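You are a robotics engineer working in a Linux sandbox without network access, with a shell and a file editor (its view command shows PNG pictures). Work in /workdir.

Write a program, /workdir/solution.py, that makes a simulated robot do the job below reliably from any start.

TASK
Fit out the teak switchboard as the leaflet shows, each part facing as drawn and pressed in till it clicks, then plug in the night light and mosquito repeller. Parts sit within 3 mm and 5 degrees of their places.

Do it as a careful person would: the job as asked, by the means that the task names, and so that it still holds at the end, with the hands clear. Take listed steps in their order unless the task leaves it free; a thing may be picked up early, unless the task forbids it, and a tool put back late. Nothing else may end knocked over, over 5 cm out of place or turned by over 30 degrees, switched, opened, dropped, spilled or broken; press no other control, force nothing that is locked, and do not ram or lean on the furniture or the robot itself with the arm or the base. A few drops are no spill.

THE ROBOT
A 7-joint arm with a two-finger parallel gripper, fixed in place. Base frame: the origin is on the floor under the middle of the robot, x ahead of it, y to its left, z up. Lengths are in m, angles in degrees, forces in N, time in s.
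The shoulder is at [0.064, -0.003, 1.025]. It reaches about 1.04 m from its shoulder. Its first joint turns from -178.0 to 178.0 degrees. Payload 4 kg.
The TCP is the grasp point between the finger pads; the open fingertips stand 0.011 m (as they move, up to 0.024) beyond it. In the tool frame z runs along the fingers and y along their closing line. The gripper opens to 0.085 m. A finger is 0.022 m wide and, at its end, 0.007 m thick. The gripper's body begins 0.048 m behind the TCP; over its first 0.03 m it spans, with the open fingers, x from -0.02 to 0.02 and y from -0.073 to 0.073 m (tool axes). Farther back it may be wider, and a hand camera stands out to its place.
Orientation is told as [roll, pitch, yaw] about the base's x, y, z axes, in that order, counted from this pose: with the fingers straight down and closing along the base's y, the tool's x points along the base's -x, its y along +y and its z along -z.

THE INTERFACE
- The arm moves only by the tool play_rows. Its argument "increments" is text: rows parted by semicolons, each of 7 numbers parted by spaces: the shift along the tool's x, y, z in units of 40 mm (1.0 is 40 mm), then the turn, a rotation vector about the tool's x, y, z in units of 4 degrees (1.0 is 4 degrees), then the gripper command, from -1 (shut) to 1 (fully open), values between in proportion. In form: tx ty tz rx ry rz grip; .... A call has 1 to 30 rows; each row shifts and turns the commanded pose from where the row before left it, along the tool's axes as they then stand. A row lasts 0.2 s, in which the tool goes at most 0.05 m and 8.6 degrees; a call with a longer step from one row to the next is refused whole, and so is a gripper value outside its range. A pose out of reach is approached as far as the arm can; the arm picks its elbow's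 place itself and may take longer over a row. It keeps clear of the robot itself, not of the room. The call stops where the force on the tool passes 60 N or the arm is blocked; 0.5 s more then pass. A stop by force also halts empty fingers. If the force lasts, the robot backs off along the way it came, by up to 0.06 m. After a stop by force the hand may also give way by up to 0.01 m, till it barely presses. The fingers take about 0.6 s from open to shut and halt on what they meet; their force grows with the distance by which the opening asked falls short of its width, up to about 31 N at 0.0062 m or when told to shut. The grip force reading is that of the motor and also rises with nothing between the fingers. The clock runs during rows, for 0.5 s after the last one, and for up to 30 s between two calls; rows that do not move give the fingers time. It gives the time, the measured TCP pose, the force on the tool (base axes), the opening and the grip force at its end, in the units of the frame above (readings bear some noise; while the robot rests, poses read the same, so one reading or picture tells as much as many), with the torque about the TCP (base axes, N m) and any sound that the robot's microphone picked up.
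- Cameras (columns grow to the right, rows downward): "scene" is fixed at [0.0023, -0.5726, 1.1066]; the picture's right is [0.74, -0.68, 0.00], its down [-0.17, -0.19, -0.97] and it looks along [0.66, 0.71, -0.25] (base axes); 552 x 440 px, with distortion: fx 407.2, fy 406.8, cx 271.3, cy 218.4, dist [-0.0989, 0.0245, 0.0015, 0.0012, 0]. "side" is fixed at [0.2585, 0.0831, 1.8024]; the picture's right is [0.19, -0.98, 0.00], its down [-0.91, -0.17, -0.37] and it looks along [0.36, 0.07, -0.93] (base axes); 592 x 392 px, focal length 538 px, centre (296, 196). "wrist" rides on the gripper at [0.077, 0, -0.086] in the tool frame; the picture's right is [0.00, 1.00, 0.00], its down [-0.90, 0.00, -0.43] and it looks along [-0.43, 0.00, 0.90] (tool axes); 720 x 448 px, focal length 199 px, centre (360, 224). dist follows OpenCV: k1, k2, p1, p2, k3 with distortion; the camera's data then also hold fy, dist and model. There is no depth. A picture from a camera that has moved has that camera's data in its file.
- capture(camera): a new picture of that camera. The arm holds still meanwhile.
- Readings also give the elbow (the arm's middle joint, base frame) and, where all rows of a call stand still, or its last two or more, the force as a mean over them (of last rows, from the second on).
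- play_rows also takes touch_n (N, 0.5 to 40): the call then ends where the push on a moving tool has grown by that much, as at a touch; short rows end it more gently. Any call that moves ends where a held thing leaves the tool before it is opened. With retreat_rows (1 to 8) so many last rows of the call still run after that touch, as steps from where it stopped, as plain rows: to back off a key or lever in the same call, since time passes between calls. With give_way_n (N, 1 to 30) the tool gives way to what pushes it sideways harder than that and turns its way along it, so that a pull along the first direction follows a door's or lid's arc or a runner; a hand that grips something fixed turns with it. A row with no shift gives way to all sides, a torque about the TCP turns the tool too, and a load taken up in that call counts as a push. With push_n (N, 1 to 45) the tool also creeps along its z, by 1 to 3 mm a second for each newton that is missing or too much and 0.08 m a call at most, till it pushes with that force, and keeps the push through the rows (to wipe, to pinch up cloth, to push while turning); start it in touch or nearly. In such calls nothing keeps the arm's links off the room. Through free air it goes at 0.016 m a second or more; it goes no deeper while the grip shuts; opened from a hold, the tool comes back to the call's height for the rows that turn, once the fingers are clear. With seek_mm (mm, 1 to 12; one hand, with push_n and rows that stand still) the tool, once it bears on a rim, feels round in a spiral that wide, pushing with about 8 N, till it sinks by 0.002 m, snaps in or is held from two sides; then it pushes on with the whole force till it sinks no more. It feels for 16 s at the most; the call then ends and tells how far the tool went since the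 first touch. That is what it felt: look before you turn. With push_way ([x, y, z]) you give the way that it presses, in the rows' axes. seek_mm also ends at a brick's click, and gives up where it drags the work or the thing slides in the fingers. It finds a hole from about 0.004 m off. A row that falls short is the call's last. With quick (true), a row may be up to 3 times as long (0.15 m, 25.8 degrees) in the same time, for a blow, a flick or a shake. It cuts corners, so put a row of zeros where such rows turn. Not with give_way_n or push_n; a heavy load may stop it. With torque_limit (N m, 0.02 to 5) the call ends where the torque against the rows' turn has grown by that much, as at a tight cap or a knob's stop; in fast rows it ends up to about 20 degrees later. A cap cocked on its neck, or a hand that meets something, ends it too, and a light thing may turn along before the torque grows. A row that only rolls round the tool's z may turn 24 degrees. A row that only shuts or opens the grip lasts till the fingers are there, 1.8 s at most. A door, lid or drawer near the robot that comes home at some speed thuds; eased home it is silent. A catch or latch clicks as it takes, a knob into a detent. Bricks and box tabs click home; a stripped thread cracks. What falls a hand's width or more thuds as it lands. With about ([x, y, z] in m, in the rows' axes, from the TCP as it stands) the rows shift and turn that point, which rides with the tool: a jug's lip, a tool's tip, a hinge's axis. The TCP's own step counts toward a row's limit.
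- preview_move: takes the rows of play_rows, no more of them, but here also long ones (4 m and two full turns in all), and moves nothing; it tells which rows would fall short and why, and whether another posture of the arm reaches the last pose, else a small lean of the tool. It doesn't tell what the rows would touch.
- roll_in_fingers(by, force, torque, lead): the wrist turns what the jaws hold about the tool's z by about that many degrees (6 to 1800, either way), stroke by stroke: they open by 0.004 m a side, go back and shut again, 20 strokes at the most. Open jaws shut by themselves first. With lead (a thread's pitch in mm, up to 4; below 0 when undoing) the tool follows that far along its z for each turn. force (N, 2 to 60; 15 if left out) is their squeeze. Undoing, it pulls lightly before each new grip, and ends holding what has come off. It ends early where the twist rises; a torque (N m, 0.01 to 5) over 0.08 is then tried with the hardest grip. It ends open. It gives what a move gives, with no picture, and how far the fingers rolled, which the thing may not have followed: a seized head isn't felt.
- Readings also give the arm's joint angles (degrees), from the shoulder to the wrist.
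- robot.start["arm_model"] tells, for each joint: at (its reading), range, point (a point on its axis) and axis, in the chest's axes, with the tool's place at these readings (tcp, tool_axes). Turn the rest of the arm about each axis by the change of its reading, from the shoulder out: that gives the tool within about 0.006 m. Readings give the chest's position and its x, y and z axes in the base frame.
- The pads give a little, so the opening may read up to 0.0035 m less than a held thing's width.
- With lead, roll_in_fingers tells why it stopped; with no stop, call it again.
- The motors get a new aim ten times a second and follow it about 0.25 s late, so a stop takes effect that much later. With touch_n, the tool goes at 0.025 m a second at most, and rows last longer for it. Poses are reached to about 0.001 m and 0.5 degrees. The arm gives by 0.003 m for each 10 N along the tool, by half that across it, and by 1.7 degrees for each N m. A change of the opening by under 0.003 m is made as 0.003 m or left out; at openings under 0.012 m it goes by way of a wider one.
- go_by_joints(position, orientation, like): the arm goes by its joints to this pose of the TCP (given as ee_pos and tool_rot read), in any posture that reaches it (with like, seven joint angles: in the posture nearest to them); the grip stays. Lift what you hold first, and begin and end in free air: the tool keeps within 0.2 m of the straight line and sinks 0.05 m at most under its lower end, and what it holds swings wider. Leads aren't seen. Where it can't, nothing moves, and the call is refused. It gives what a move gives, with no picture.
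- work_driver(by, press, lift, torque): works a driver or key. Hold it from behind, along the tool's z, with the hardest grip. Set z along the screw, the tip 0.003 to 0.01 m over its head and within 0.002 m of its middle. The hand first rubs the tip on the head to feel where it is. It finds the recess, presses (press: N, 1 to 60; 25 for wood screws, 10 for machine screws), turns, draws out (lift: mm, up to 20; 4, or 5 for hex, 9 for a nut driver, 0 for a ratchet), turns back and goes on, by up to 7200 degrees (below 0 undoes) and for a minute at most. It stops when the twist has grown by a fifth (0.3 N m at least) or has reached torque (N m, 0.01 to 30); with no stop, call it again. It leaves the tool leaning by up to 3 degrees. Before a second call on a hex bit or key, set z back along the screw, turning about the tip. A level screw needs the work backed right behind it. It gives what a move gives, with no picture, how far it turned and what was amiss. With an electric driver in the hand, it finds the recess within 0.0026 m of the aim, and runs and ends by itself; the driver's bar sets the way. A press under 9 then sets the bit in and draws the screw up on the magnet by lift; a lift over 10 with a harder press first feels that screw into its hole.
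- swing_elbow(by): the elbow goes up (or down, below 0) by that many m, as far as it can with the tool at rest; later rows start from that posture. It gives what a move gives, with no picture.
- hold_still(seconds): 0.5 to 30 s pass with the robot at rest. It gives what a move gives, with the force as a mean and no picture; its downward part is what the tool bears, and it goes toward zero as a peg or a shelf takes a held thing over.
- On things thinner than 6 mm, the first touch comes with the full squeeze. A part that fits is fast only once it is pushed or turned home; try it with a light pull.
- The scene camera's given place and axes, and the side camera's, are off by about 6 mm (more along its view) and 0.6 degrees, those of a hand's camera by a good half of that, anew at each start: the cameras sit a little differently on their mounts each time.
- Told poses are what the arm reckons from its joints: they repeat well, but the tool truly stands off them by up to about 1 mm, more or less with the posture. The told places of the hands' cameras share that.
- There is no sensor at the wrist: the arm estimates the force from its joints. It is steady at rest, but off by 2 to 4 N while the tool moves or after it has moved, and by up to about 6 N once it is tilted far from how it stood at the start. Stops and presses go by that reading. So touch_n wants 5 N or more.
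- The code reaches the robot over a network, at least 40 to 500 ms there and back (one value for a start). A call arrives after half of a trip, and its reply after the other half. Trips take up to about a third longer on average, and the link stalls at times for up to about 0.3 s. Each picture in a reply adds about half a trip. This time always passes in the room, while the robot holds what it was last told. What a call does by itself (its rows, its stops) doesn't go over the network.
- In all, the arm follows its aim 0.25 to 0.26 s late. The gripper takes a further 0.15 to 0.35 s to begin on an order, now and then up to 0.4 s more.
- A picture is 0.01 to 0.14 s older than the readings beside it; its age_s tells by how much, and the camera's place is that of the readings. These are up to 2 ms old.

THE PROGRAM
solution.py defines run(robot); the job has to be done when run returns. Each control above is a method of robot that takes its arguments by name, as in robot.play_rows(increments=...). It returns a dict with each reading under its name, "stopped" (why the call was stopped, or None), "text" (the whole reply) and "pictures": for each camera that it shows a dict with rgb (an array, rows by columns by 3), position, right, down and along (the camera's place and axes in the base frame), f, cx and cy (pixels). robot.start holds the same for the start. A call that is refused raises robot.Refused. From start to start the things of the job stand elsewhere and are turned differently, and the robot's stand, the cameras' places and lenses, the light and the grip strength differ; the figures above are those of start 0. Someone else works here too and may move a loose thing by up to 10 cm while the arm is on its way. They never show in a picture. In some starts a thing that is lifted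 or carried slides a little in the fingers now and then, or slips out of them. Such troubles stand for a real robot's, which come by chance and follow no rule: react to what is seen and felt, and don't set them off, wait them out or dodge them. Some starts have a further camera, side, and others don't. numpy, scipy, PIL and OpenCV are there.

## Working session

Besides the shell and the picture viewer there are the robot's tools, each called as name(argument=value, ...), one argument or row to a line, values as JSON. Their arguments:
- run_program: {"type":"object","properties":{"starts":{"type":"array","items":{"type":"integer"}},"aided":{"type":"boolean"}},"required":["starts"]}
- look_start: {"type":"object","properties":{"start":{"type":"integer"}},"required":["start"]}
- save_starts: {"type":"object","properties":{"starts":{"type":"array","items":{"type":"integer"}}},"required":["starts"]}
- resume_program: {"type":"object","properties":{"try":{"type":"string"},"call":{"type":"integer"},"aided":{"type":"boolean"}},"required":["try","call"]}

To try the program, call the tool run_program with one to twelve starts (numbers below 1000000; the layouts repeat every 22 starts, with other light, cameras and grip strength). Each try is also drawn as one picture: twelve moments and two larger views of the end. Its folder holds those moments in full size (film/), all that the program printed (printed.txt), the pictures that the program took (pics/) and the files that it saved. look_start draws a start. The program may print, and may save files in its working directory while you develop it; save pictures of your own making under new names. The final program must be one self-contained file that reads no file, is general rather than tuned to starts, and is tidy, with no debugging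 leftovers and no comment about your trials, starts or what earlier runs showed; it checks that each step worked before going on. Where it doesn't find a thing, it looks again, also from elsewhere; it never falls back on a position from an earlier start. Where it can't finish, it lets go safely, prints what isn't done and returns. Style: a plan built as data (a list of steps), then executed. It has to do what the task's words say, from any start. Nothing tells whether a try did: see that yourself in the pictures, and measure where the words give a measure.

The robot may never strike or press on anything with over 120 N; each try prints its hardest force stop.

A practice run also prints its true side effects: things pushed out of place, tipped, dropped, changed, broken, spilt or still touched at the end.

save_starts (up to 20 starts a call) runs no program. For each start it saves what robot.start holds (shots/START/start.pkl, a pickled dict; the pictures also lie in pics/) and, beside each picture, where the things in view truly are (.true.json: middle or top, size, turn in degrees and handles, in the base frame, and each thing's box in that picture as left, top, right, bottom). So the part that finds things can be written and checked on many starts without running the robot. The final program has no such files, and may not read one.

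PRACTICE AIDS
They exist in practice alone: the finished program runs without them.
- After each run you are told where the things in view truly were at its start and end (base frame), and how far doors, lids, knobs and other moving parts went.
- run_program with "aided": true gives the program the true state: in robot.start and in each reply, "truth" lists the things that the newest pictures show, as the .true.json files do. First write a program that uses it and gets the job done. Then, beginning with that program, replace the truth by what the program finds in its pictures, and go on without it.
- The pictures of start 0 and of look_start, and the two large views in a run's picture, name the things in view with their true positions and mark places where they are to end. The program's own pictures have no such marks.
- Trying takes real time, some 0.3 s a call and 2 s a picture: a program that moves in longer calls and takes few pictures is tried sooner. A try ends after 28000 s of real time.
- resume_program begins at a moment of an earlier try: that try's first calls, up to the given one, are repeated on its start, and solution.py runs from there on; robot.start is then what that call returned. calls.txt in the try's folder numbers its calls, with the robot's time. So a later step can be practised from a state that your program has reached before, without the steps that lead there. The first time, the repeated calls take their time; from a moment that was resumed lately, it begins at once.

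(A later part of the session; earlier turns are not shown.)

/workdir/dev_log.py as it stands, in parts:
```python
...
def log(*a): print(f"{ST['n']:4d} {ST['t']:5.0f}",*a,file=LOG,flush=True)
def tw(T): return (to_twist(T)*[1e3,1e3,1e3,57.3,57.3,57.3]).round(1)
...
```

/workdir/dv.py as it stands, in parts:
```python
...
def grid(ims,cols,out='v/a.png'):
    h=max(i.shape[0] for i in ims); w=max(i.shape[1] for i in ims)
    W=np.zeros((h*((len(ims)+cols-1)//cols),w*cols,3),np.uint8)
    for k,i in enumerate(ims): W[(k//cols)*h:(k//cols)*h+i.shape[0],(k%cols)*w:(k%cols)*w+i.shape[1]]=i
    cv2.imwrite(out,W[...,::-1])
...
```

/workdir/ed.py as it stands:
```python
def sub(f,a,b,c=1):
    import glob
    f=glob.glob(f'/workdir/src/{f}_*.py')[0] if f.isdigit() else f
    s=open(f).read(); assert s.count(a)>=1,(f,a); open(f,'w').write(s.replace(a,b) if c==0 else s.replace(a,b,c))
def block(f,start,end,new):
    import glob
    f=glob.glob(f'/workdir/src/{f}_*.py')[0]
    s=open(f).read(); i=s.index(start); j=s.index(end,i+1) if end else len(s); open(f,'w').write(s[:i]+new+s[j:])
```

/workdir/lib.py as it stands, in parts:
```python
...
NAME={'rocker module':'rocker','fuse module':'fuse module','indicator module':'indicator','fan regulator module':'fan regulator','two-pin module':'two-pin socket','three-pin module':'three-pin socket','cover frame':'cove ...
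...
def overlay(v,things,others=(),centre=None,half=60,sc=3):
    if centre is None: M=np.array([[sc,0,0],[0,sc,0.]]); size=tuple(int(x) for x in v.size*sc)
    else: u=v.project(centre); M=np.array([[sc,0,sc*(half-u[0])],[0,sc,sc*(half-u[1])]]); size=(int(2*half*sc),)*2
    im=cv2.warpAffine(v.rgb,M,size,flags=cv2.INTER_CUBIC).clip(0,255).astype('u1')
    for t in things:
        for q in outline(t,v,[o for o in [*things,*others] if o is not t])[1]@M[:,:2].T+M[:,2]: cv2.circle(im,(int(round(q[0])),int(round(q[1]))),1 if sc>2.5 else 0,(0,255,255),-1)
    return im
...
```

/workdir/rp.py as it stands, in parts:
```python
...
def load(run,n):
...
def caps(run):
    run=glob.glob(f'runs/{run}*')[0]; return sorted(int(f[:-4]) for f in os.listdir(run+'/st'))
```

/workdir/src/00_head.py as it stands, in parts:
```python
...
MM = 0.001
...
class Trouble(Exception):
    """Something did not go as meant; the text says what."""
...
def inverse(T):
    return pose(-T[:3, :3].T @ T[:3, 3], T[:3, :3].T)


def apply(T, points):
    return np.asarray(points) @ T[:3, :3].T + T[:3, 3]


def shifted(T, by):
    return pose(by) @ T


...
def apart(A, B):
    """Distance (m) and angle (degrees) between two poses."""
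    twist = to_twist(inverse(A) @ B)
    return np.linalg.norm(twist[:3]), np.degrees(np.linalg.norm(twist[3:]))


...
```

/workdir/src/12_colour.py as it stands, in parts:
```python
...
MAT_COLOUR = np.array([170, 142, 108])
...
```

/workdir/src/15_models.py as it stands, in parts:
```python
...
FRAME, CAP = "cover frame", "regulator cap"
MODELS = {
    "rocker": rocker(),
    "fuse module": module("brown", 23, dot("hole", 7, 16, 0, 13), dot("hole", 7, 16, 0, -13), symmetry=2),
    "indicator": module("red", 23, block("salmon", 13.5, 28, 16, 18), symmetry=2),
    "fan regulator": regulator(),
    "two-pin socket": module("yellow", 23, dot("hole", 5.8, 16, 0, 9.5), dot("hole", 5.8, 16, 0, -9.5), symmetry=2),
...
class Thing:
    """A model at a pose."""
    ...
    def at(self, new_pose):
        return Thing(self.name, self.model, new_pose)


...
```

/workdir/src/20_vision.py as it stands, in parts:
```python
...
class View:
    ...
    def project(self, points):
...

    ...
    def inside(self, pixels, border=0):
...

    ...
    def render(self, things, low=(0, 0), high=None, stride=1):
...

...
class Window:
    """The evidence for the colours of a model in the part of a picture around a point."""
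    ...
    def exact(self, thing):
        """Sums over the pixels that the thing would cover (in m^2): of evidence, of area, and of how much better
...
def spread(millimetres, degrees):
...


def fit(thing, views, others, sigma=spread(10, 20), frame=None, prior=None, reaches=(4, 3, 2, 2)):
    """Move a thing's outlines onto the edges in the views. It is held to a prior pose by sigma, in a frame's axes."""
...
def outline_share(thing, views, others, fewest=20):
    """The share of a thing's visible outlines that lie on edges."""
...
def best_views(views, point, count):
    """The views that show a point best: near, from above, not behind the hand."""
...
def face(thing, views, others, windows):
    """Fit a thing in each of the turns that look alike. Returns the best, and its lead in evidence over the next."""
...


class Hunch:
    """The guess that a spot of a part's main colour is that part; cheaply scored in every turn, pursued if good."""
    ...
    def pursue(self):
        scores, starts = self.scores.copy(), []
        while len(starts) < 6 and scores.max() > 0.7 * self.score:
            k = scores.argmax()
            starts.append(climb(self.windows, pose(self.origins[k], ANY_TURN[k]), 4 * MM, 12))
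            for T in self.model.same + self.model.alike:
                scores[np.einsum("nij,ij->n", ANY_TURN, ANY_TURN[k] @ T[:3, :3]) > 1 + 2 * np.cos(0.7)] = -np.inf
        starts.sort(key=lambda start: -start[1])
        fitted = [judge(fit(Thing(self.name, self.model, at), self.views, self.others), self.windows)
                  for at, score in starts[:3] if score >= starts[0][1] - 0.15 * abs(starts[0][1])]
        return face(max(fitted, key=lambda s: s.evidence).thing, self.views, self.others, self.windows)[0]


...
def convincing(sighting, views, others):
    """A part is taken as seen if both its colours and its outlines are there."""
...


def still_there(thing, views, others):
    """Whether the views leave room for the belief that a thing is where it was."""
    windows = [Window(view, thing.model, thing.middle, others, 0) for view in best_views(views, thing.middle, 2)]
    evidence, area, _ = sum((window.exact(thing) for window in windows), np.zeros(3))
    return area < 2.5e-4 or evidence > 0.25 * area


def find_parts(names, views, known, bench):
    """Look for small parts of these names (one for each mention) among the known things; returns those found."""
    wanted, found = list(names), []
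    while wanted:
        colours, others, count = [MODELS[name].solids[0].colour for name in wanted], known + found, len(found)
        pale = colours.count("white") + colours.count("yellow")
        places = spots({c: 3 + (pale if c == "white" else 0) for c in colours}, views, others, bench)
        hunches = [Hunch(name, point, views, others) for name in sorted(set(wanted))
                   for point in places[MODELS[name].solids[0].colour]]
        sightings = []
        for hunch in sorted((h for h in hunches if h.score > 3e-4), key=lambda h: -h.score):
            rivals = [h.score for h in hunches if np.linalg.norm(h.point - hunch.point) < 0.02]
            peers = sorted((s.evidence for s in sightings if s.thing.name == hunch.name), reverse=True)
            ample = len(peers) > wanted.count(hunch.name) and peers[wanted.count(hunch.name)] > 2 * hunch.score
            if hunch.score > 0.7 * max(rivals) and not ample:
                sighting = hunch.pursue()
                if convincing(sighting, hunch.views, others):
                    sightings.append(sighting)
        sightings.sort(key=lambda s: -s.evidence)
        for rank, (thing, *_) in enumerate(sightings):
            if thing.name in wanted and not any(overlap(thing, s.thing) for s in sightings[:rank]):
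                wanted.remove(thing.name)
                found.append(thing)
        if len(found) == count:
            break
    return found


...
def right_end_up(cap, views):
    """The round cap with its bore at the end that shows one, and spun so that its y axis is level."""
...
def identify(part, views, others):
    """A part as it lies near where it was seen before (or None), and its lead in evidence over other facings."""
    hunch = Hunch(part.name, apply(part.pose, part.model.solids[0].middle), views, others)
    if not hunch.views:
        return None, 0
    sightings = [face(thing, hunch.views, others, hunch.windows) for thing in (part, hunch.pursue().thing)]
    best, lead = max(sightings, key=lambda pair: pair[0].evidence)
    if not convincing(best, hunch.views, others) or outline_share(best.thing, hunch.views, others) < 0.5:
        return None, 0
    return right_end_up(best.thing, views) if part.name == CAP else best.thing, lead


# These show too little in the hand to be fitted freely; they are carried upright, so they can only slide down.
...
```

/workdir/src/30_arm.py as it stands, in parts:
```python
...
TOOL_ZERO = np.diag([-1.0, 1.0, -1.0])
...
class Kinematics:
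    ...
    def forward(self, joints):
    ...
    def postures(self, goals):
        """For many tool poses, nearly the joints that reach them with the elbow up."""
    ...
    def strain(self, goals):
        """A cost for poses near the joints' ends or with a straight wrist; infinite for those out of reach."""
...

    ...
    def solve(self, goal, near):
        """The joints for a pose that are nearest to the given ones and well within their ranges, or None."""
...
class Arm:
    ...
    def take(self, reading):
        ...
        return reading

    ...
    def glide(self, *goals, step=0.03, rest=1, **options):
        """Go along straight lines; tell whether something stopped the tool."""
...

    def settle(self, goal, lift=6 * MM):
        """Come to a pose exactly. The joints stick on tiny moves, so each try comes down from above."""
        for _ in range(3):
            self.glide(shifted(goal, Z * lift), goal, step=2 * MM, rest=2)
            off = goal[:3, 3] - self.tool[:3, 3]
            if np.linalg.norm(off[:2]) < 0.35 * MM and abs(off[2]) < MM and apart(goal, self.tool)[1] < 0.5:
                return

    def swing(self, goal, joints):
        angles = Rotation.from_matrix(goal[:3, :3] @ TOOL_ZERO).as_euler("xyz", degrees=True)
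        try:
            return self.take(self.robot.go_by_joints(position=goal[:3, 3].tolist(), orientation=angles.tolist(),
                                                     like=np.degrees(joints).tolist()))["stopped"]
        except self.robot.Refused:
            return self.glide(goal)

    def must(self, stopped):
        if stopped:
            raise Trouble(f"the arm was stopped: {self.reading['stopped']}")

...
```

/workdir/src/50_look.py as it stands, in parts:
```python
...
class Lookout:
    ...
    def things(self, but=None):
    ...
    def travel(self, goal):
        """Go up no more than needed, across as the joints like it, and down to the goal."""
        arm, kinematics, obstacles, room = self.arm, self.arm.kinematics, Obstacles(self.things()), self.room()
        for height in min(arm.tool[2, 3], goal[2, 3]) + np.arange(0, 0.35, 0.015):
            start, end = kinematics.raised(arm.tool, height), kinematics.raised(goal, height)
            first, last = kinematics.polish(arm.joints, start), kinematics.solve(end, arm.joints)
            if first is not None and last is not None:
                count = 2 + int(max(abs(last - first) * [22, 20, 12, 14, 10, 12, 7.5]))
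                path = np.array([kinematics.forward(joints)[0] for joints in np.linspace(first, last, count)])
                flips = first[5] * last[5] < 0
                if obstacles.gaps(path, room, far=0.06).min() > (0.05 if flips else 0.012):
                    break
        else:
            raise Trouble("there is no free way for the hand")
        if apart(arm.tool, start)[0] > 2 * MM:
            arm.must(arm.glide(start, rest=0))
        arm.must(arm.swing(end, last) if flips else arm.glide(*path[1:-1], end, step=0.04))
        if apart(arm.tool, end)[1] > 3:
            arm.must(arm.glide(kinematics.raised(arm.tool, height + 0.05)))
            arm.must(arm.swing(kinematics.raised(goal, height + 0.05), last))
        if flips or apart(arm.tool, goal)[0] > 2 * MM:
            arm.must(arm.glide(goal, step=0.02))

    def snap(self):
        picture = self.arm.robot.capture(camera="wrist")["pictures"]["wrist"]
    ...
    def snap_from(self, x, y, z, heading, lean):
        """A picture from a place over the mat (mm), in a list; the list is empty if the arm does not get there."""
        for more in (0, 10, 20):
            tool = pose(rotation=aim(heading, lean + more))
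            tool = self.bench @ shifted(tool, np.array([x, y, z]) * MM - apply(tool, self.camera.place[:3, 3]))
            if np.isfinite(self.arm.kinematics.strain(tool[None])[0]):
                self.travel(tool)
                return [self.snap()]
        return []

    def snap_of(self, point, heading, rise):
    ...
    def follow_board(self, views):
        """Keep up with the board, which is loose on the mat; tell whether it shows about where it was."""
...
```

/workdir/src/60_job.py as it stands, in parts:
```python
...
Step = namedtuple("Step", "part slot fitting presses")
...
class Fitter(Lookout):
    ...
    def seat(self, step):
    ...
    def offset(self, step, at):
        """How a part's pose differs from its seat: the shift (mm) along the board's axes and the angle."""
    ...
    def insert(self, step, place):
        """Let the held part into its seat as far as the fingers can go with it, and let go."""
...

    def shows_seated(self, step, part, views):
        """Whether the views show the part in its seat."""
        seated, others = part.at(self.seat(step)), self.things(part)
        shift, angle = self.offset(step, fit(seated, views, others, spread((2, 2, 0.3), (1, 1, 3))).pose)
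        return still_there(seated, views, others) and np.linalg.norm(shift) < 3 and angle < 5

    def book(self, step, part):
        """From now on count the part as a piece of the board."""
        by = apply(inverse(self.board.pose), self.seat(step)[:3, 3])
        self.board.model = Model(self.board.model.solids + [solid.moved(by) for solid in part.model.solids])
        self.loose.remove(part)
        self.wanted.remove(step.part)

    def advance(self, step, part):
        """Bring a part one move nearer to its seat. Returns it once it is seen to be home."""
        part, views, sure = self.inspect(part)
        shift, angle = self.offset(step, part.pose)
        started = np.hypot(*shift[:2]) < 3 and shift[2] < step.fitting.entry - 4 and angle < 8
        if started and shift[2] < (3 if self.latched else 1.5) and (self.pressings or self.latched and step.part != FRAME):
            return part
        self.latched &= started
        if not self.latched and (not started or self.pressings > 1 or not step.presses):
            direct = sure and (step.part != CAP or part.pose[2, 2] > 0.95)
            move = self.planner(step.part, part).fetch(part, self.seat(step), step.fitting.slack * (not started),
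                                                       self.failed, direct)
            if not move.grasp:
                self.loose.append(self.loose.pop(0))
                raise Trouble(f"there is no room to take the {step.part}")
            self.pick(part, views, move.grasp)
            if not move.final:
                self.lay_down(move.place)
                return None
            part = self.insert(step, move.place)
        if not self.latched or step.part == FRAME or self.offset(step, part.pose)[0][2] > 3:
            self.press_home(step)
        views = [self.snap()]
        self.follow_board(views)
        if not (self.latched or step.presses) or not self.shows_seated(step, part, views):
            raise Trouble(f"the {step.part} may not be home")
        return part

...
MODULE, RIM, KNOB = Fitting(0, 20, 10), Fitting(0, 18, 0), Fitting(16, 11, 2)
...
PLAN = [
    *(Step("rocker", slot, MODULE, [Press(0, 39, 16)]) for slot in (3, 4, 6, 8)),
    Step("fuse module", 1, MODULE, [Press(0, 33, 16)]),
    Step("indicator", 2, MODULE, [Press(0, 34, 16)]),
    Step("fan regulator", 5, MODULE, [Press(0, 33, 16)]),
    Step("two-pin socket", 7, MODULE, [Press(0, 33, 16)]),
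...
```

```bash
cd /workdir && export OMP_NUM_THREADS=1 OPENBLAS_NUM_THREADS=1; cat > t34.py <<'EOF'
from rp import *
import re
np.set_printoptions(precision=1)
for run,n,slot,j0 in [('021_start51',185,6,[-29,30,-2,125,56,-30,-28]),('021_start50',186,6,[-50,34,-1,123,70,-37,-29]),('021_start50',604,2,[44,29,0,121,-38,-17,26]),('021_start42',97,4,[7,53,-2,78,-155,-90,11]),('021_start34',60,3,[37,28,1,137,-85,-59,-5])]:
    L,v=load(run,n); K=L.arm.kinematics
    st=Step(L.held.name,slot,MODULE,[])
    print(run,n,np.degrees(K.limits).round().tolist())
    for same in MODELS[st.part].same:
        goal=shifted(L.seat(st)@same,Z*0.048)@inverse(L.held.pose)
        first=np.radians(j0); last=K.solve(goal,first)
        if last is None: continue
        print(' last',np.degrees(last),'alt',np.degrees(K.postures(goal[None])[0]))
        P=np.array([K.forward(j)[0][:3,3] for j in np.linspace(first,last,21)])
        d=P[-1]-P[0]; t=((P-P[0])@d/(d@d)).clip(0,1); print('  dev',np.linalg.norm(P-P[0]-t[:,None]*d,axis=1).max()*1e3,'sink',(min(P[0,2],P[-1,2])-P[:,2].min())*1e3)
EOF
python3 t34.py
```

```text
021_start51 185 [[-175.0, 175.0], [-126.0, 126.0], [-175.0, 175.0], [2.0, 145.0], [-175.0, 175.0], [-117.0, 117.0], [-175.0, 175.0]]
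 last [ -8.7  63.2   0.   49.9 -40.5  78.  -68.4] alt [ -8.1  62.9   0.   50.3 -40.7  77.4 -68.7]
  dev 148.7850608208504 sink 63.0370320124477
021_start50 186 [[-175.0, 175.0], [-126.0, 126.0], [-175.0, 175.0], [2.0, 145.0], [-175.0, 175.0], [-117.0, 117.0], [-175.0, 175.0]]
 last [-13.9  57.4   0.   63.  -40.1  75.4 -59.9] alt [-13.5  56.7   0.   64.5 -40.4  74.5 -59.6]
  dev 134.05558254974844 sink 76.15575671588326
021_start50 604 [[-175.0, 175.0], [-126.0, 126.0], [-175.0, 175.0], [2.0, 145.0], [-175.0, 175.0], [-117.0, 117.0], [-175.0, 175.0]]
 last [ -1.9  54.6   0.   68.3 -44.5  66.6 -66.2] alt [ -1.4  54.1   0.   69.5 -44.8  65.8 -66.1]
  dev 56.766592113722716 sink 22.711141334131433
 last [ 33.4  79.4   0.   11.2  34.8 110.2  62.7] alt [ 33.9  78.7   0.   12.9  34.5 109.7  61.7]
  dev 139.90930369854897 sink 57.79051857357875
021_start42 97 [[-175.0, 175.0], [-126.0, 126.0], [-175.0, 175.0], [2.0, 145.0], [-175.0, 175.0], [-117.0, 117.0], [-175.0, 175.0]]
 last [  2.   52.6   0.   66.8 -33.8  64.  -75.7] alt [  2.5  52.2   0.   67.8 -34.   63.2 -75.8]
  dev 298.86126251404716 sink 19.53405282266807
021_start34 60 [[-175.0, 175.0], [-126.0, 126.0], [-175.0, 175.0], [2.0, 145.0], [-175.0, 175.0], [-117.0, 117.0], [-175.0, 175.0]]
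 last [ -4.5  62.1   0.   52.  -41.7  74.5 -70.7] alt [ -4.   61.7   0.   53.  -41.9  73.8 -70.7]
  dev 94.59820173315269 sink 19.025536943233835
```

```bash
cd /workdir && for r in 45 34 35 50 42; do echo == $r; grep -B6 -A8 "may not be home" runs/021_start$r/log.txt | cut -c1-200 | tail -13; done; cat t23.py
```

```text
== 45
 709  1731   heard snap
 710  1732 touch 0.0
 711  1732     board True [-0.8  0.3  0. ]
 711  1732       off [-1.8  0.1  0.4] 4.5
 711  1732 TROUBLE the fuse carrier may not be home
 725  1770 Traceback (most recent call last):
  File "solution.py", line 1766, in run
    try: _run(Spy(robot))
         ~~~~^^^^^^^^^^^^
  File "solution.py", line 1685, in run
    fitter.carry_out(to_do[0])
    ~~~~~~~~~~~~~~~~^^^^^^^^^^
  File "solution.py", line 1643, in carry_out
== 34
 680  1655   heard snap
 681  1656 touch 0.0
 682  1656     board True [-0.1  0.9 -0.1]
 682  1656       off [-2.2  0.3 -0.1] 4.1
 682  1656 TROUBLE the fuse carrier may not be home
 696  1694 Traceback (most recent call last):
  File "solution.py", line 1766, in run
    try: _run(Spy(robot))
         ~~~~^^^^^^^^^^^^
  File "solution.py", line 1685, in run
    fitter.carry_out(to_do[0])
    ~~~~~~~~~~~~~~~~^^^^^^^^^^
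  File "solution.py", line 1643, in carry_out
== 35
 591  1362   heard snap
 592  1363 touch 0.2
 593  1363     board True [-0.5 -0.1 -0.1]
 593  1363       off [-1.7  0.4  0.2] 1.2
 593  1363 TROUBLE the fuse carrier may not be home
 596  1374   swing [ 29.  24.  -0. 123. -68. -22.  45.] [ 29.  24.   0. 123. -67. -22.  44.]
 600  1385   swing [ 11.  47.   0.  62. -10.  83. -39.] [ 11.  47.   0.  62. -10.  82. -39.]
 604  1390     lead inf share 0.9
 604  1390 inspect fuse carrier [-128.    1.   21.] moved [6.3 1.4] ERR [ 0.2 -0.  -0.3] tilt 1.6/0 yaw 90.4/-90.0 True
 604  1390       off [ 0.3  0.6 -0.3] 1.7
 604  1390 FITTED fuse carrier ERR [-0.5  0.4 -0. ] tilt 0.0/0 yaw -90.1/-90.0 real 1357 cpu 261 pics 147
 614  1412     lead inf share 0.82
 614  1412 inspect night light [ 256. -202.  -36.] moved [0.5 0.7] ERR [ 0.5  0.4 -0.7] tilt 106.8/107 yaw 178.6/180.0 True
== 50
 901  2066   heard snap
 902  2067 touch -0.0
 903  2067     board True [ 0.1  0.3 -0.1]
 903  2067       off [-2.7  0.3 -0.1] 6.0
 903  2067 TROUBLE the fuse carrier may not be home
 911  2080     lead 0.0 share None
 911  2080 TROUBLE the fuse carrier is not where it was
 931  2117     board True [0.5 0.9 0.1]
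 931  2117 survey 2 3
 931  2117 TROUBLE the fuse carrier is nowhere to be seen
 952  2155     board True [0.1 0.5 0. ]
 952  2155 survey 3 3
 959  2173     lead inf share 0.95
== 42
 692  1635   heard snap
 693  1636 touch 0.0
 694  1636     board True [-0.3  0.7 -0.1]
 694  1636       off [-1.8  0.4  0.4] 4.4
 694  1636 TROUBLE the fuse carrier may not be home
 702  1649     lead 0.0 share None
 702  1649 TROUBLE the fuse carrier is not where it was
 722  1686     board True [-0.5  0.9 -0.1]
 722  1686 survey 2 3
 722  1686 TROUBLE the fuse carrier is nowhere to be seen
 742  1721     board True [ 0.1  0.8 -0. ]
 742  1721 survey 3 3
 748  1736     lead inf share 0.96
from rp import *
ims=[]
for a in sys.argv[1:]:
    if '_' in a: run=a; continue
    L,v=load(run,int(a))
    th=L.held.at(v.tool@L.held.pose) if L.held else L.loose[0]
    if L.held:
        th,sh=fit_held([th.at(v.tool@inverse(L.grasp[0])),th],v); v.hand=[]; print(a,round(sh,2))
    if th.name==FRAME: ims.append(overlay(v,[th],[],th.middle*0+v.tool[:3,3]+0.07*v.tool[:3,0],200,1.24))
    else: ims.append(overlay(v,[th],[] if L.held else L.things(th),th.middle,62,4))
dv.grid(ims,3)
```

```bash
cd /workdir && export OMP_NUM_THREADS=1 OPENBLAS_NUM_THREADS=1; cat > t35.py <<'EOF'
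from rp import *
np.set_printoptions(precision=2)
ims=[]
for run,n in [('021_start45',711),('021_start34',682),('021_start35',593),('021_start50',903),('021_start42',694),('021_start50',911)]:
    L,v=load(run,n); st=PLAN[11]; part=L.loose[0]; seated=part.at(L.seat(st)); others=L.things(part)
    w=Window(v,seated.model,seated.middle,others,0); print(run,part.name,w.exact(seated)*1e4,still_there(seated,[v],others),tw(inverse(seated.pose)@part.pose))
    ims.append(overlay(v,[seated],others,seated.middle,62,4))
dv.grid(ims,3)
EOF
python3 t35.py
```

```text
021_start45 fuse carrier [-9.41  9.94  0.  ] False [   0.66    0.23    6.8    -0.34    0.75 -179.98]
021_start34 fuse carrier [-0.04 10.25  0.  ] False [ -0.04   0.68   4.22   0.33  -0.01 179.83]
021_start35 fuse carrier [-0.26  9.81  0.  ] False [  -0.24    0.41    6.03   -0.63    0.2  -179.84]
021_start50 fuse carrier [1.9  9.98 0.  ] False [  -0.11    0.3     6.26   -1.      0.75 -179.83]
021_start42 fuse carrier [-4.2  10.11  0.  ] False [-0.57 -0.19  6.09 -0.1   0.27  0.05]
021_start50 fuse carrier [-2.46 11.77  0.  ] False [   0.16    0.17    6.26   -1.      0.75 -179.72]
```

View /workdir/v/a.png

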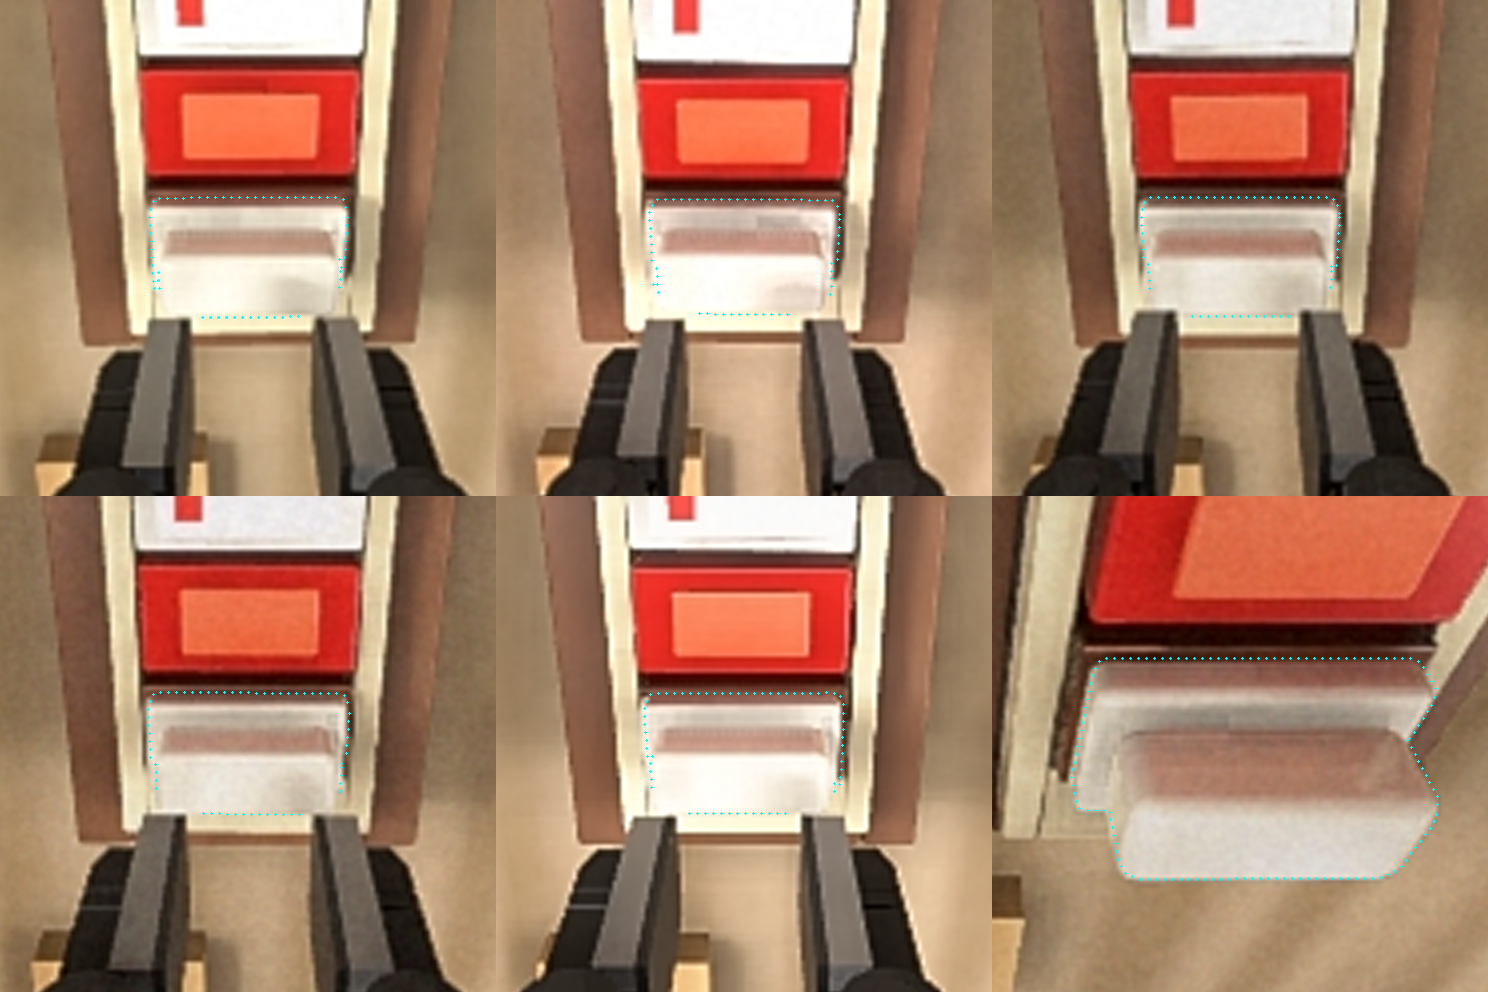

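```bash
cd /workdir && export OMP_NUM_THREADS=1 OPENBLAS_NUM_THREADS=1; cat > t36.py <<'EOF'
from rp import *
import re
np.set_printoptions(precision=1)
R={}
for run in ['021_start45','021_start34','021_start35','021_start50','021_start42']:
    for l in open(f'runs/{run}/log.txt'):
        if 'FITTED' in l or 'may not be' in l:
            n=int(l[:4])
            if n not in caps(run): continue
            L,v=load(run,n); k=len(PLAN)-len(L.wanted); st=PLAN[k]; part=L.loose[0]; others=L.things(part); L.follow_board([v])
            others=L.things(part)
            seated=part.at(L.seat(st)); e=Window(v,seated.model,seated.middle,others,0).exact(seated)
            f=fit(seated,[v],others,spread((2,2,0.3),(1,1,3))); s,a=L.offset(st,f.pose)
            R.setdefault(st.part,[]).append(f'{e[0]/e[1]:.1f}/{outline_share(f,[v],others):.2f}/{np.linalg.norm(s):.1f}/{a:.0f}')
            if k+1<len(PLAN):
                L.book(st,part); st=PLAN[k+1]; seated=Thing(st.part,MODELS[st.part],L.seat(st)); others=L.things()
                if v.inside(v.project(seated.middle),15):
                    e=Window(v,seated.model,seated.middle,others,0).exact(seated); f=fit(seated,[v],others,spread((2,2,0.3),(1,1,3)))
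                    if e[1]>2e-4: R.setdefault(st.part+' ABSENT',[]).append(f'{e[0]/e[1]:.1f}/{outline_share(f,[v],others):.2f}')
for k in sorted(R): print(k,*R[k])
EOF
python3 t36.py; for r in 45 34; do grep -A2 -B3 Traceback runs/021_start$r/log.txt | cut -c1-150; done; cat > t37.py <<'EOF'
from rp import *
np.set_printoptions(precision=1)
ims=[]
for run in ['021_start45','021_start34']:
    for n in caps(run)[-3:]:
        L,v=load(run,n); th=L.loose[0]; print(run,n,[(t.name,(t.middle*1e3).round()) for t in L.loose])
        ims.append(overlay(v,[th],L.things(th),th.middle,62,4))
dv.grid(ims,3)
EOF
python3 t37.py
```

```text
cover frame 3.1/0.97/0.2/1 3.3/0.99/0.2/1 2.8/0.99/0.0/1 3.1/0.98/0.5/1 3.5/0.96/0.4/1
cover frame ABSENT -3.1/0.83 -3.3/0.95 -3.0/0.76 -2.9/0.84 -3.3/0.94
fan regulator 2.0/0.98/0.3/1 2.0/0.95/0.3/0 2.3/1.00/0.2/0 1.8/0.99/0.3/0 2.6/1.00/0.2/0
fan regulator ABSENT -3.6/0.19 -3.4/0.17 -3.5/0.28 -3.4/0.23 -3.3/0.28
fuse carrier -0.9/0.97/1.9/5 0.1/0.81/2.3/4 0.2/0.86/1.8/1 2.6/0.93/1.1/1 0.3/0.81/2.7/6 -2.2/0.43/1.1/1 -0.3/0.97/1.9/4 -2.1/0.38/1.7/2
fuse carrier ABSENT -3.9/0.25 -2.4/0.25 -3.7/0.55 -3.1/0.59 -3.5/0.53
fuse module 3.1/0.98/0.4/0 3.1/1.00/0.5/1 3.3/0.99/0.5/1 3.4/1.00/0.5/1 2.8/0.98/0.5/0
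indicator 2.9/0.97/0.1/2 3.0/0.98/0.2/1 2.8/0.96/0.2/1 2.3/0.98/0.1/1 2.5/0.99/0.2/2
indicator ABSENT -3.6/0.49 -3.5/0.33 -3.3/0.62 -3.4/0.63 -3.4/0.54
mosquito repeller 2.3/0.93/0.9/0 2.6/0.89/0.7/2 2.3/0.90/0.5/1
mosquito repeller ABSENT -3.6/0.44 -3.5/0.41 -2.9/0.39
night light 2.7/0.96/1.9/4 2.6/0.93/1.9/3 2.5/0.94/1.1/1
night light ABSENT -2.9/0.31 -2.6/0.32 -1.6/0.46
regulator cap 3.7/0.83/0.2/1 3.7/0.85/0.1/0 3.6/0.98/0.5/2 3.6/0.98/0.4/2 3.6/1.00/0.4/2
regulator cap ABSENT -3.3/0.38 -2.8/0.43 -3.8/0.26
rocker 3.1/1.00/0.4/0 2.5/1.00/0.2/0 3.1/0.88/1.3/1 3.1/0.95/0.3/0 3.1/0.97/0.3/1 2.8/1.00/0.3/0 3.2/0.98/0.2/1 3.1/0.96/0.5/1 2.9/0.97/0.5/1 3.0/0.94/0.8/2 3.0/0.97/0.3/1 2.7/0.97/0.5/1 3.4/0.97/0.4/0 2.7/1.00/0.3/0 3.4/0.99/0.2/1 3.3/0.98/0.3/1 2.9/0.97/0.4/1 2.5/1.00/0.4/0 3.7/0.99/0.2/0 3.7/0.98/0.4/1
rocker ABSENT -3.3/0.37 -3.5/0.53 -3.5/0.46 -3.1/0.55 -3.4/0.52 -3.6/0.61 -3.4/0.35 -3.9/0.40 -3.6/0.50 -3.2/0.64 -3.6/0.51 -3.7/0.50 -3.2/0.72 -3.5/0.58 -3.3/0.70
three-pin socket 3.1/1.00/0.7/1 3.1/1.00/0.8/0 3.0/1.00/0.8/0 3.4/1.00/0.7/1 3.1/1.00/0.8/0
three-pin socket ABSENT -3.5/0.58 -3.4/0.56 -3.4/0.26 -3.5/0.26 -3.3/0.54
two-pin socket 2.6/0.98/0.4/1 2.6/0.99/0.7/0 2.6/0.97/0.4/1 2.6/0.98/0.5/1 2.9/0.97/0.8/1
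two-pin socket ABSENT -3.5/0.45 -3.4/0.32 -3.3/0.38 -3.6/0.53 -3.2/0.65
 711  1732     board True [-0.8  0.3  0. ]
 711  1732       off [-1.8  0.1  0.4] 4.5
 711  1732 TROUBLE the fuse carrier may not be home
 725  1770 Traceback (most recent call last):
  File "solution.py", line 1766, in run
    try: _run(Spy(robot))
 682  1656     board True [-0.1  0.9 -0.1]
 682  1656       off [-2.2  0.3 -0.1] 4.1
 682  1656 TROUBLE the fuse carrier may not be home
 696  1694 Traceback (most recent call last):
  File "solution.py", line 1766, in run
    try: _run(Spy(robot))
021_start45 717 [('fuse carrier', array([667., 319., 819.])), ('mosquito repeller', array([ 658., -184.,  767.])), ('night light', array([444.,  34., 749.]))]
021_start45 723 [('fuse carrier', array([667., 319., 819.])), ('mosquito repeller', array([ 658., -184.,  767.])), ('night light', array([444.,  34., 749.]))]
021_start45 725 [('fuse carrier', array([667., 319., 819.])), ('mosquito repeller', array([ 658., -184.,  767.])), ('night light', array([444.,  34., 749.]))]
021_start34 688 [('fuse carrier', array([718., 218., 815.])), ('mosquito repeller', array([ 730., -330.,  766.])), ('night light', array([512., -76., 755.]))]
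021_start34 694 [('fuse carrier', array([718., 218., 815.])), ('mosquito repeller', array([ 730., -330.,  766.])), ('night light', array([512., -76., 755.]))]
021_start34 696 [('fuse carrier', array([718., 218., 815.])), ('mosquito repeller', array([ 730., -330.,  766.])), ('night light', array([512., -76., 755.]))]
```

```bash
cd /workdir && export OMP_NUM_THREADS=1 OPENBLAS_NUM_THREADS=1; cat t4.py; cat > t38.py <<'EOF'
from rp import *
np.set_printoptions(precision=0)
for run,n in [('021_start45',711),('021_start45',725),('021_start34',696),('021_start50',911),('021_start42',702),('021_start35',604),('021_start50',959)]:
    L,v=load(run,n); mat=pickle.load(open(f'runs/{run}/st/{n:04d}.pkl','rb'))[2]; st=PLAN[11]; part=L.loose[0]; seated=part.at(L.seat(st))
    c,nr,o,p=v.render([seated,*L.things(part)]); m=cv2.erode((o==0).astype('u1'),np.ones((3,3)))>0
    px=v.rgb[m]/mat*MAT_COLOUR; k=np.argsort(px[:,1]/px[:,0])
    print(run,n,*[px[k[int(len(k)*a):int(len(k)*(a+.1))]].mean(0) for a in (0,.1,.25,.4,.6,.8)])
EOF
python3 t38.py
```

```text
from lib import *
from multiprocessing import Pool
G=pickle.load(open('gt.pkl','rb'))
def one(s):
    run=f'009_start{s}'; V,T,known,H=setup(run); t=time.time(); out=[]
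    views=[v for n,v in V.items() if n!='top']
    found=find_parts(ALL,views,known,known[0].pose); out.append(f'{s} time {time.time()-t:.0f}')
    for n,P,g,t in G[run]:
        c=[f for f in found if f.name==n]
        if not c: out.append(f"  MISSING {n} {t['centre']} {t['tilt']}"); continue
        f=min(c,key=lambda f:np.linalg.norm(f.middle-t['centre']))
        d=(f.middle-t['centre'])*1e3; tilt=np.degrees(np.arccos(f.pose[2,2])); ang=min(apart(f.pose@S,P)[1] for S in f.model.same)
        vs=best_views(views,f.middle,4); j=judge(f,[Window(v,f.model,f.middle,known) for v in vs]); sh=outline_share(f,vs,known)
        if np.linalg.norm(d)>3 or abs(tilt-t['tilt'])>8 or ang>17 or j.match*sh<1.3: out.append('  %-18s d %s tilt %3.0f/%3d ang %.0f match %.1f share %.2f'%(n,d.round(1),tilt,t['tilt'],ang,j.match,sh))
    return '\n'.join(out)
if __name__=='__main__':
    with Pool(2) as p:
        for o in p.imap(one,sys.argv[1:]): print(o)
021_start45 711 [186. 141. 121.] [204. 165. 142.] [238. 212. 192.] [244. 227. 207.] [255. 242. 223.] [270. 260. 243.]
021_start45 725 [169. 119. 101.] [184. 134. 112.] [182. 142. 120.] [212. 187. 167.] [219. 205. 187.] [256. 247. 234.]
021_start34 696 [126.  90.  76.] [155. 118.  97.] [151. 118.  98.] [166. 140. 120.] [185. 170. 152.] [209. 196. 176.]
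021_start50 911 [159. 106.  91.] [180. 130. 110.] [180. 137. 117.] [201. 172. 155.] [212. 199. 183.] [247. 239. 231.]
021_start42 702 [144. 124. 101.] [151. 134. 109.] [148. 134. 112.] [198. 186. 166.] [242. 243. 234.] [242. 243. 232.]
021_start35 604 [209. 192. 171.] [211. 197. 176.] [219. 207. 187.] [234. 224. 208.] [246. 241. 233.] [246. 244. 238.]
021_start50 959 [120.  66.  46.] [168. 139. 108.] [169. 150. 130.] [184. 167. 150.] [188. 173. 157.] [215. 204. 189.]
```

```bash
cd /workdir && export OMP_NUM_THREADS=1 OPENBLAS_NUM_THREADS=1; cat > /tmp/e.py <<'EOF'
import sys; sys.path.insert(0,'/workdir')
from ed import *
sub('20','while len(starts) < 6 and scores.max() > 0.7 * self.score:','while not starts or len(starts) < 6 and scores.max() > 0.7 * self.score:')
block('20','def still_there','def find_parts','''def traceable(thing, match, views, others):
    """Whether sharp outlines make up for a thing's colours, which mirrored light can spoil."""
    return match > -1.5 and outline_share(thing, views, others) > 0.72


def still_there(thing, views, others):
    """Whether the views leave room for the belief that a thing is where it was."""
    views = best_views(views, thing.middle, 2)
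    windows = [Window(view, thing.model, thing.middle, others, 0) for view in views]
    evidence, area, _ = sum((window.exact(thing) for window in windows), np.zeros(3))
    return (area < 2.5e-4 or evidence > 0.25 * area
            or traceable(fit(thing, views, others, spread(2, 4), reaches=(3, 2)), evidence / area, views, others))


''')
sub('20','''    sightings = [face(thing, hunch.views, others, hunch.windows) for thing in (part, hunch.pursue().thing)]
    best, lead = max(sightings, key=lambda pair: pair[0].evidence)
    if not convincing(best, hunch.views, others) or outline_share(best.thing, hunch.views, others) < 0.5:
        return None, 0
    return right_end_up(best.thing, views) if part.name == CAP else best.thing, lead
''','''    sightings = [face(thing, hunch.views, others, hunch.windows) for thing in (part, hunch.pursue().thing)]
    for seen, lead in sorted(sightings, key=lambda pair: -pair[0].evidence):
        if (convincing(seen, hunch.views, others) and outline_share(seen.thing, hunch.views, others) > 0.5
                or traceable(seen.thing, seen.match, hunch.views, others)):
            return right_end_up(seen.thing, views) if part.name == CAP else seen.thing, lead
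    return None, 0
''')
block('30','    def swing(','    def must(','''    def swing(self, goal, joints, halvings=3):
        """Go by the joints; a way that bulges too much for the robot to take at once is gone in halves."""
        angles = Rotation.from_matrix(goal[:3, :3] @ TOOL_ZERO).as_euler("xyz", degrees=True)
        try:
            return self.take(self.robot.go_by_joints(position=goal[:3, 3].tolist(), orientation=angles.tolist(),
                                                     like=np.degrees(joints).tolist()))["stopped"]
        except self.robot.Refused as refusal:
            if not halvings:
                raise Trouble(f"a move was refused: {refusal}") from refusal
        middle = (self.joints + joints) / 2
        return self.swing(self.kinematics.forward(middle)[0], middle, halvings - 1) or self.swing(goal, joints, halvings - 1)

    def expect_at(self, goal, distance, angle):
        if np.any(np.greater(apart(self.tool, goal), (distance, angle))):
            raise Trouble("the arm does not get where it is sent")

''')
sub('30','''apart(goal, self.tool)[1] < 0.5:
                return
''','''apart(goal, self.tool)[1] < 0.5:
                return
        self.expect_at(goal, 3 * MM, 2.5)
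''')
sub('50','''            arm.must(arm.glide(goal, step=0.02))
''','''            arm.must(arm.glide(goal, step=0.02))
        arm.expect_at(goal, 0.015, 6)
''')
block('50','            if np.isfinite(self.arm.kinematics.strain(tool[None])[0]):','        return []','''            if np.isfinite(self.arm.kinematics.strain(tool[None])[0]):
                with suppress(Trouble):
                    self.travel(tool)
                    return [self.snap()]
''')
block('60','    def shows_seated','    def book','''    def shows_seated(self, step, part):
        """Whether a new picture shows the part in its seat."""
        views = [self.snap()]
        self.follow_board(views)
        return still_there(part.at(self.seat(step)), views, self.things(part))

''')
sub('60','''        views = [self.snap()]
        self.follow_board(views)
        if not (self.latched or step.presses) or not self.shows_seated(step, part, views):''','''        if not (self.latched or step.presses) or not self.shows_seated(step, part):''')
EOF
python3 /tmp/e.py; cat > t39.py <<'EOF'
from rp import *
np.set_printoptions(precision=1)
for run,n in [('021_start45',711),('021_start34',682),('021_start35',593),('021_start50',903),('021_start42',694)]:
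    L,v=load(run,n); st=PLAN[11]; part=L.loose[0]; L.follow_board([v]); print(run,still_there(part.at(L.seat(st)),[v],L.things(part)))
    c=caps(run); k=c.index(n); V=[load(run,m)[1] for m in c[k+1:k+4]]
    f,lead=identify(part,V,L.things(part)); print('  ',f and L.offset(st,f.pose))
for run in ['021_start45','021_start34','021_start35','021_start42']:
    for l in open(f'runs/{run}/log.txt'):
        if 'not where it was' in l and int(l[:4])<600:
            n=int(l[:4]); c=caps(run); k=c.index(n); L,v=load(run,n); V=[load(run,m)[1] for m in c[k-2:k+1]]; name=l.split('the ')[1].split(' is')[0]
            for t in L.loose:
                if t.name==name:
                    tr=min([q for q in L.truth if NAME.get(q['name'])==name] or [dict(centre=np.zeros(3))],key=lambda q:np.linalg.norm(q['centre']-t.middle))
                    print(l.strip(),(t.middle-tr['centre'])*1e3,still_there(t,V,L.things(t)))
EOF
python3 t39.py
```

```text
021_start45 True
   None
021_start34 True
   None
021_start35 True
   (array([ 0.3,  0.6, -0.3]), np.float64(1.684486145215714))
021_start50 True
   None
021_start42 True
   None
52   144 TROUBLE the rocker is not where it was [-1.   0.7 -0. ] True
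52   144 TROUBLE the rocker is not where it was [-0.2  0.7  0.6] True
52   144 TROUBLE the rocker is not where it was [-7.9 90.3  1.1] False
52   144 TROUBLE the rocker is not where it was [-0.3  0.6  0.7] True
179   460 TROUBLE the fuse module is not where it was [-3.  29.  -0.2] False
298   726 TROUBLE the fuse carrier is not where it was [-6.5 -6.8 -4. ] False
169   415 TROUBLE the fuse carrier is not where it was [-0.2 -0.5 -2.6] False
381   916 TROUBLE the three-pin socket is not where it was [ 5.1 36.6  0.1] False
```

```bash
cd /workdir && export OMP_NUM_THREADS=1 OPENBLAS_NUM_THREADS=1; cat > t39.py <<'EOF'
from rp import *
np.set_printoptions(precision=1)
ims=[]
for run,n in [('021_start45',711),('021_start34',682),('021_start50',903),('021_start42',694)]:
    L,v=load(run,n); st=PLAN[11]; part=L.loose[0]; L.follow_board([v]); others=L.things(part)
    c=caps(run); k=c.index(n); V=[load(run,m)[1] for m in c[k+1:k+4]]
    h=Hunch(part.name,apply(part.pose,part.model.solids[0].middle),V,others)
    for t in (part,part.at(L.seat(st)),h.pursue().thing):
        s,_=face(t,h.views,others,h.windows); print(run,len(h.views),L.offset(st,s.thing.pose),round(s.match,1),round(outline_share(s.thing,h.views,others),2))
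    if len(ims)<6: ims+=[overlay(v,[part.at(L.seat(st))],others,part.middle,62,4) for v in V]
dv.grid(ims,3)
EOF
python3 t39.py
```

```text
021_start45 3 (array([-0.3,  0.8,  5.9]), np.float64(7.628141134103215)) -0.4 0.64
021_start45 3 (array([0.3, 0.7, 0. ]), np.float64(0.3039655163275366)) -0.1 0.86
021_start45 3 (array([-4. , 12.6, -2.4]), np.float64(94.00341199450237)) -0.5 0.35
021_start34 3 (array([-1.3,  0.9,  4.7]), np.float64(8.406343929135874)) -0.3 0.62
021_start34 3 (array([ 0. ,  0.4, -0.2]), np.float64(0.4118524084174776)) 0.0 0.92
021_start34 3 (array([-1.7, 15.8,  3.1]), np.float64(88.82583458389124)) -0.4 0.42
021_start50 3 (array([-1.1,  0.2,  5.3]), np.float64(6.838967794363401)) 0.8 0.58
021_start50 3 (array([-0.3,  0.2,  0.1]), np.float64(1.3387840261047887)) 1.1 0.97
021_start50 3 (array([-4. , -0.9,  2.5]), np.float64(41.26648367727684)) 0.9 0.5
021_start42 3 (array([-0.5,  0.1,  7.2]), np.float64(2.9554796487917585)) -0.1 0.46
021_start42 3 (array([-0.1,  0.6, -0.4]), np.float64(1.1127094222652583)) 0.7 0.92
021_start42 3 (array([ 1.1,  0.9, -0.1]), np.float64(8.519237897493182)) 0.6 0.57
```

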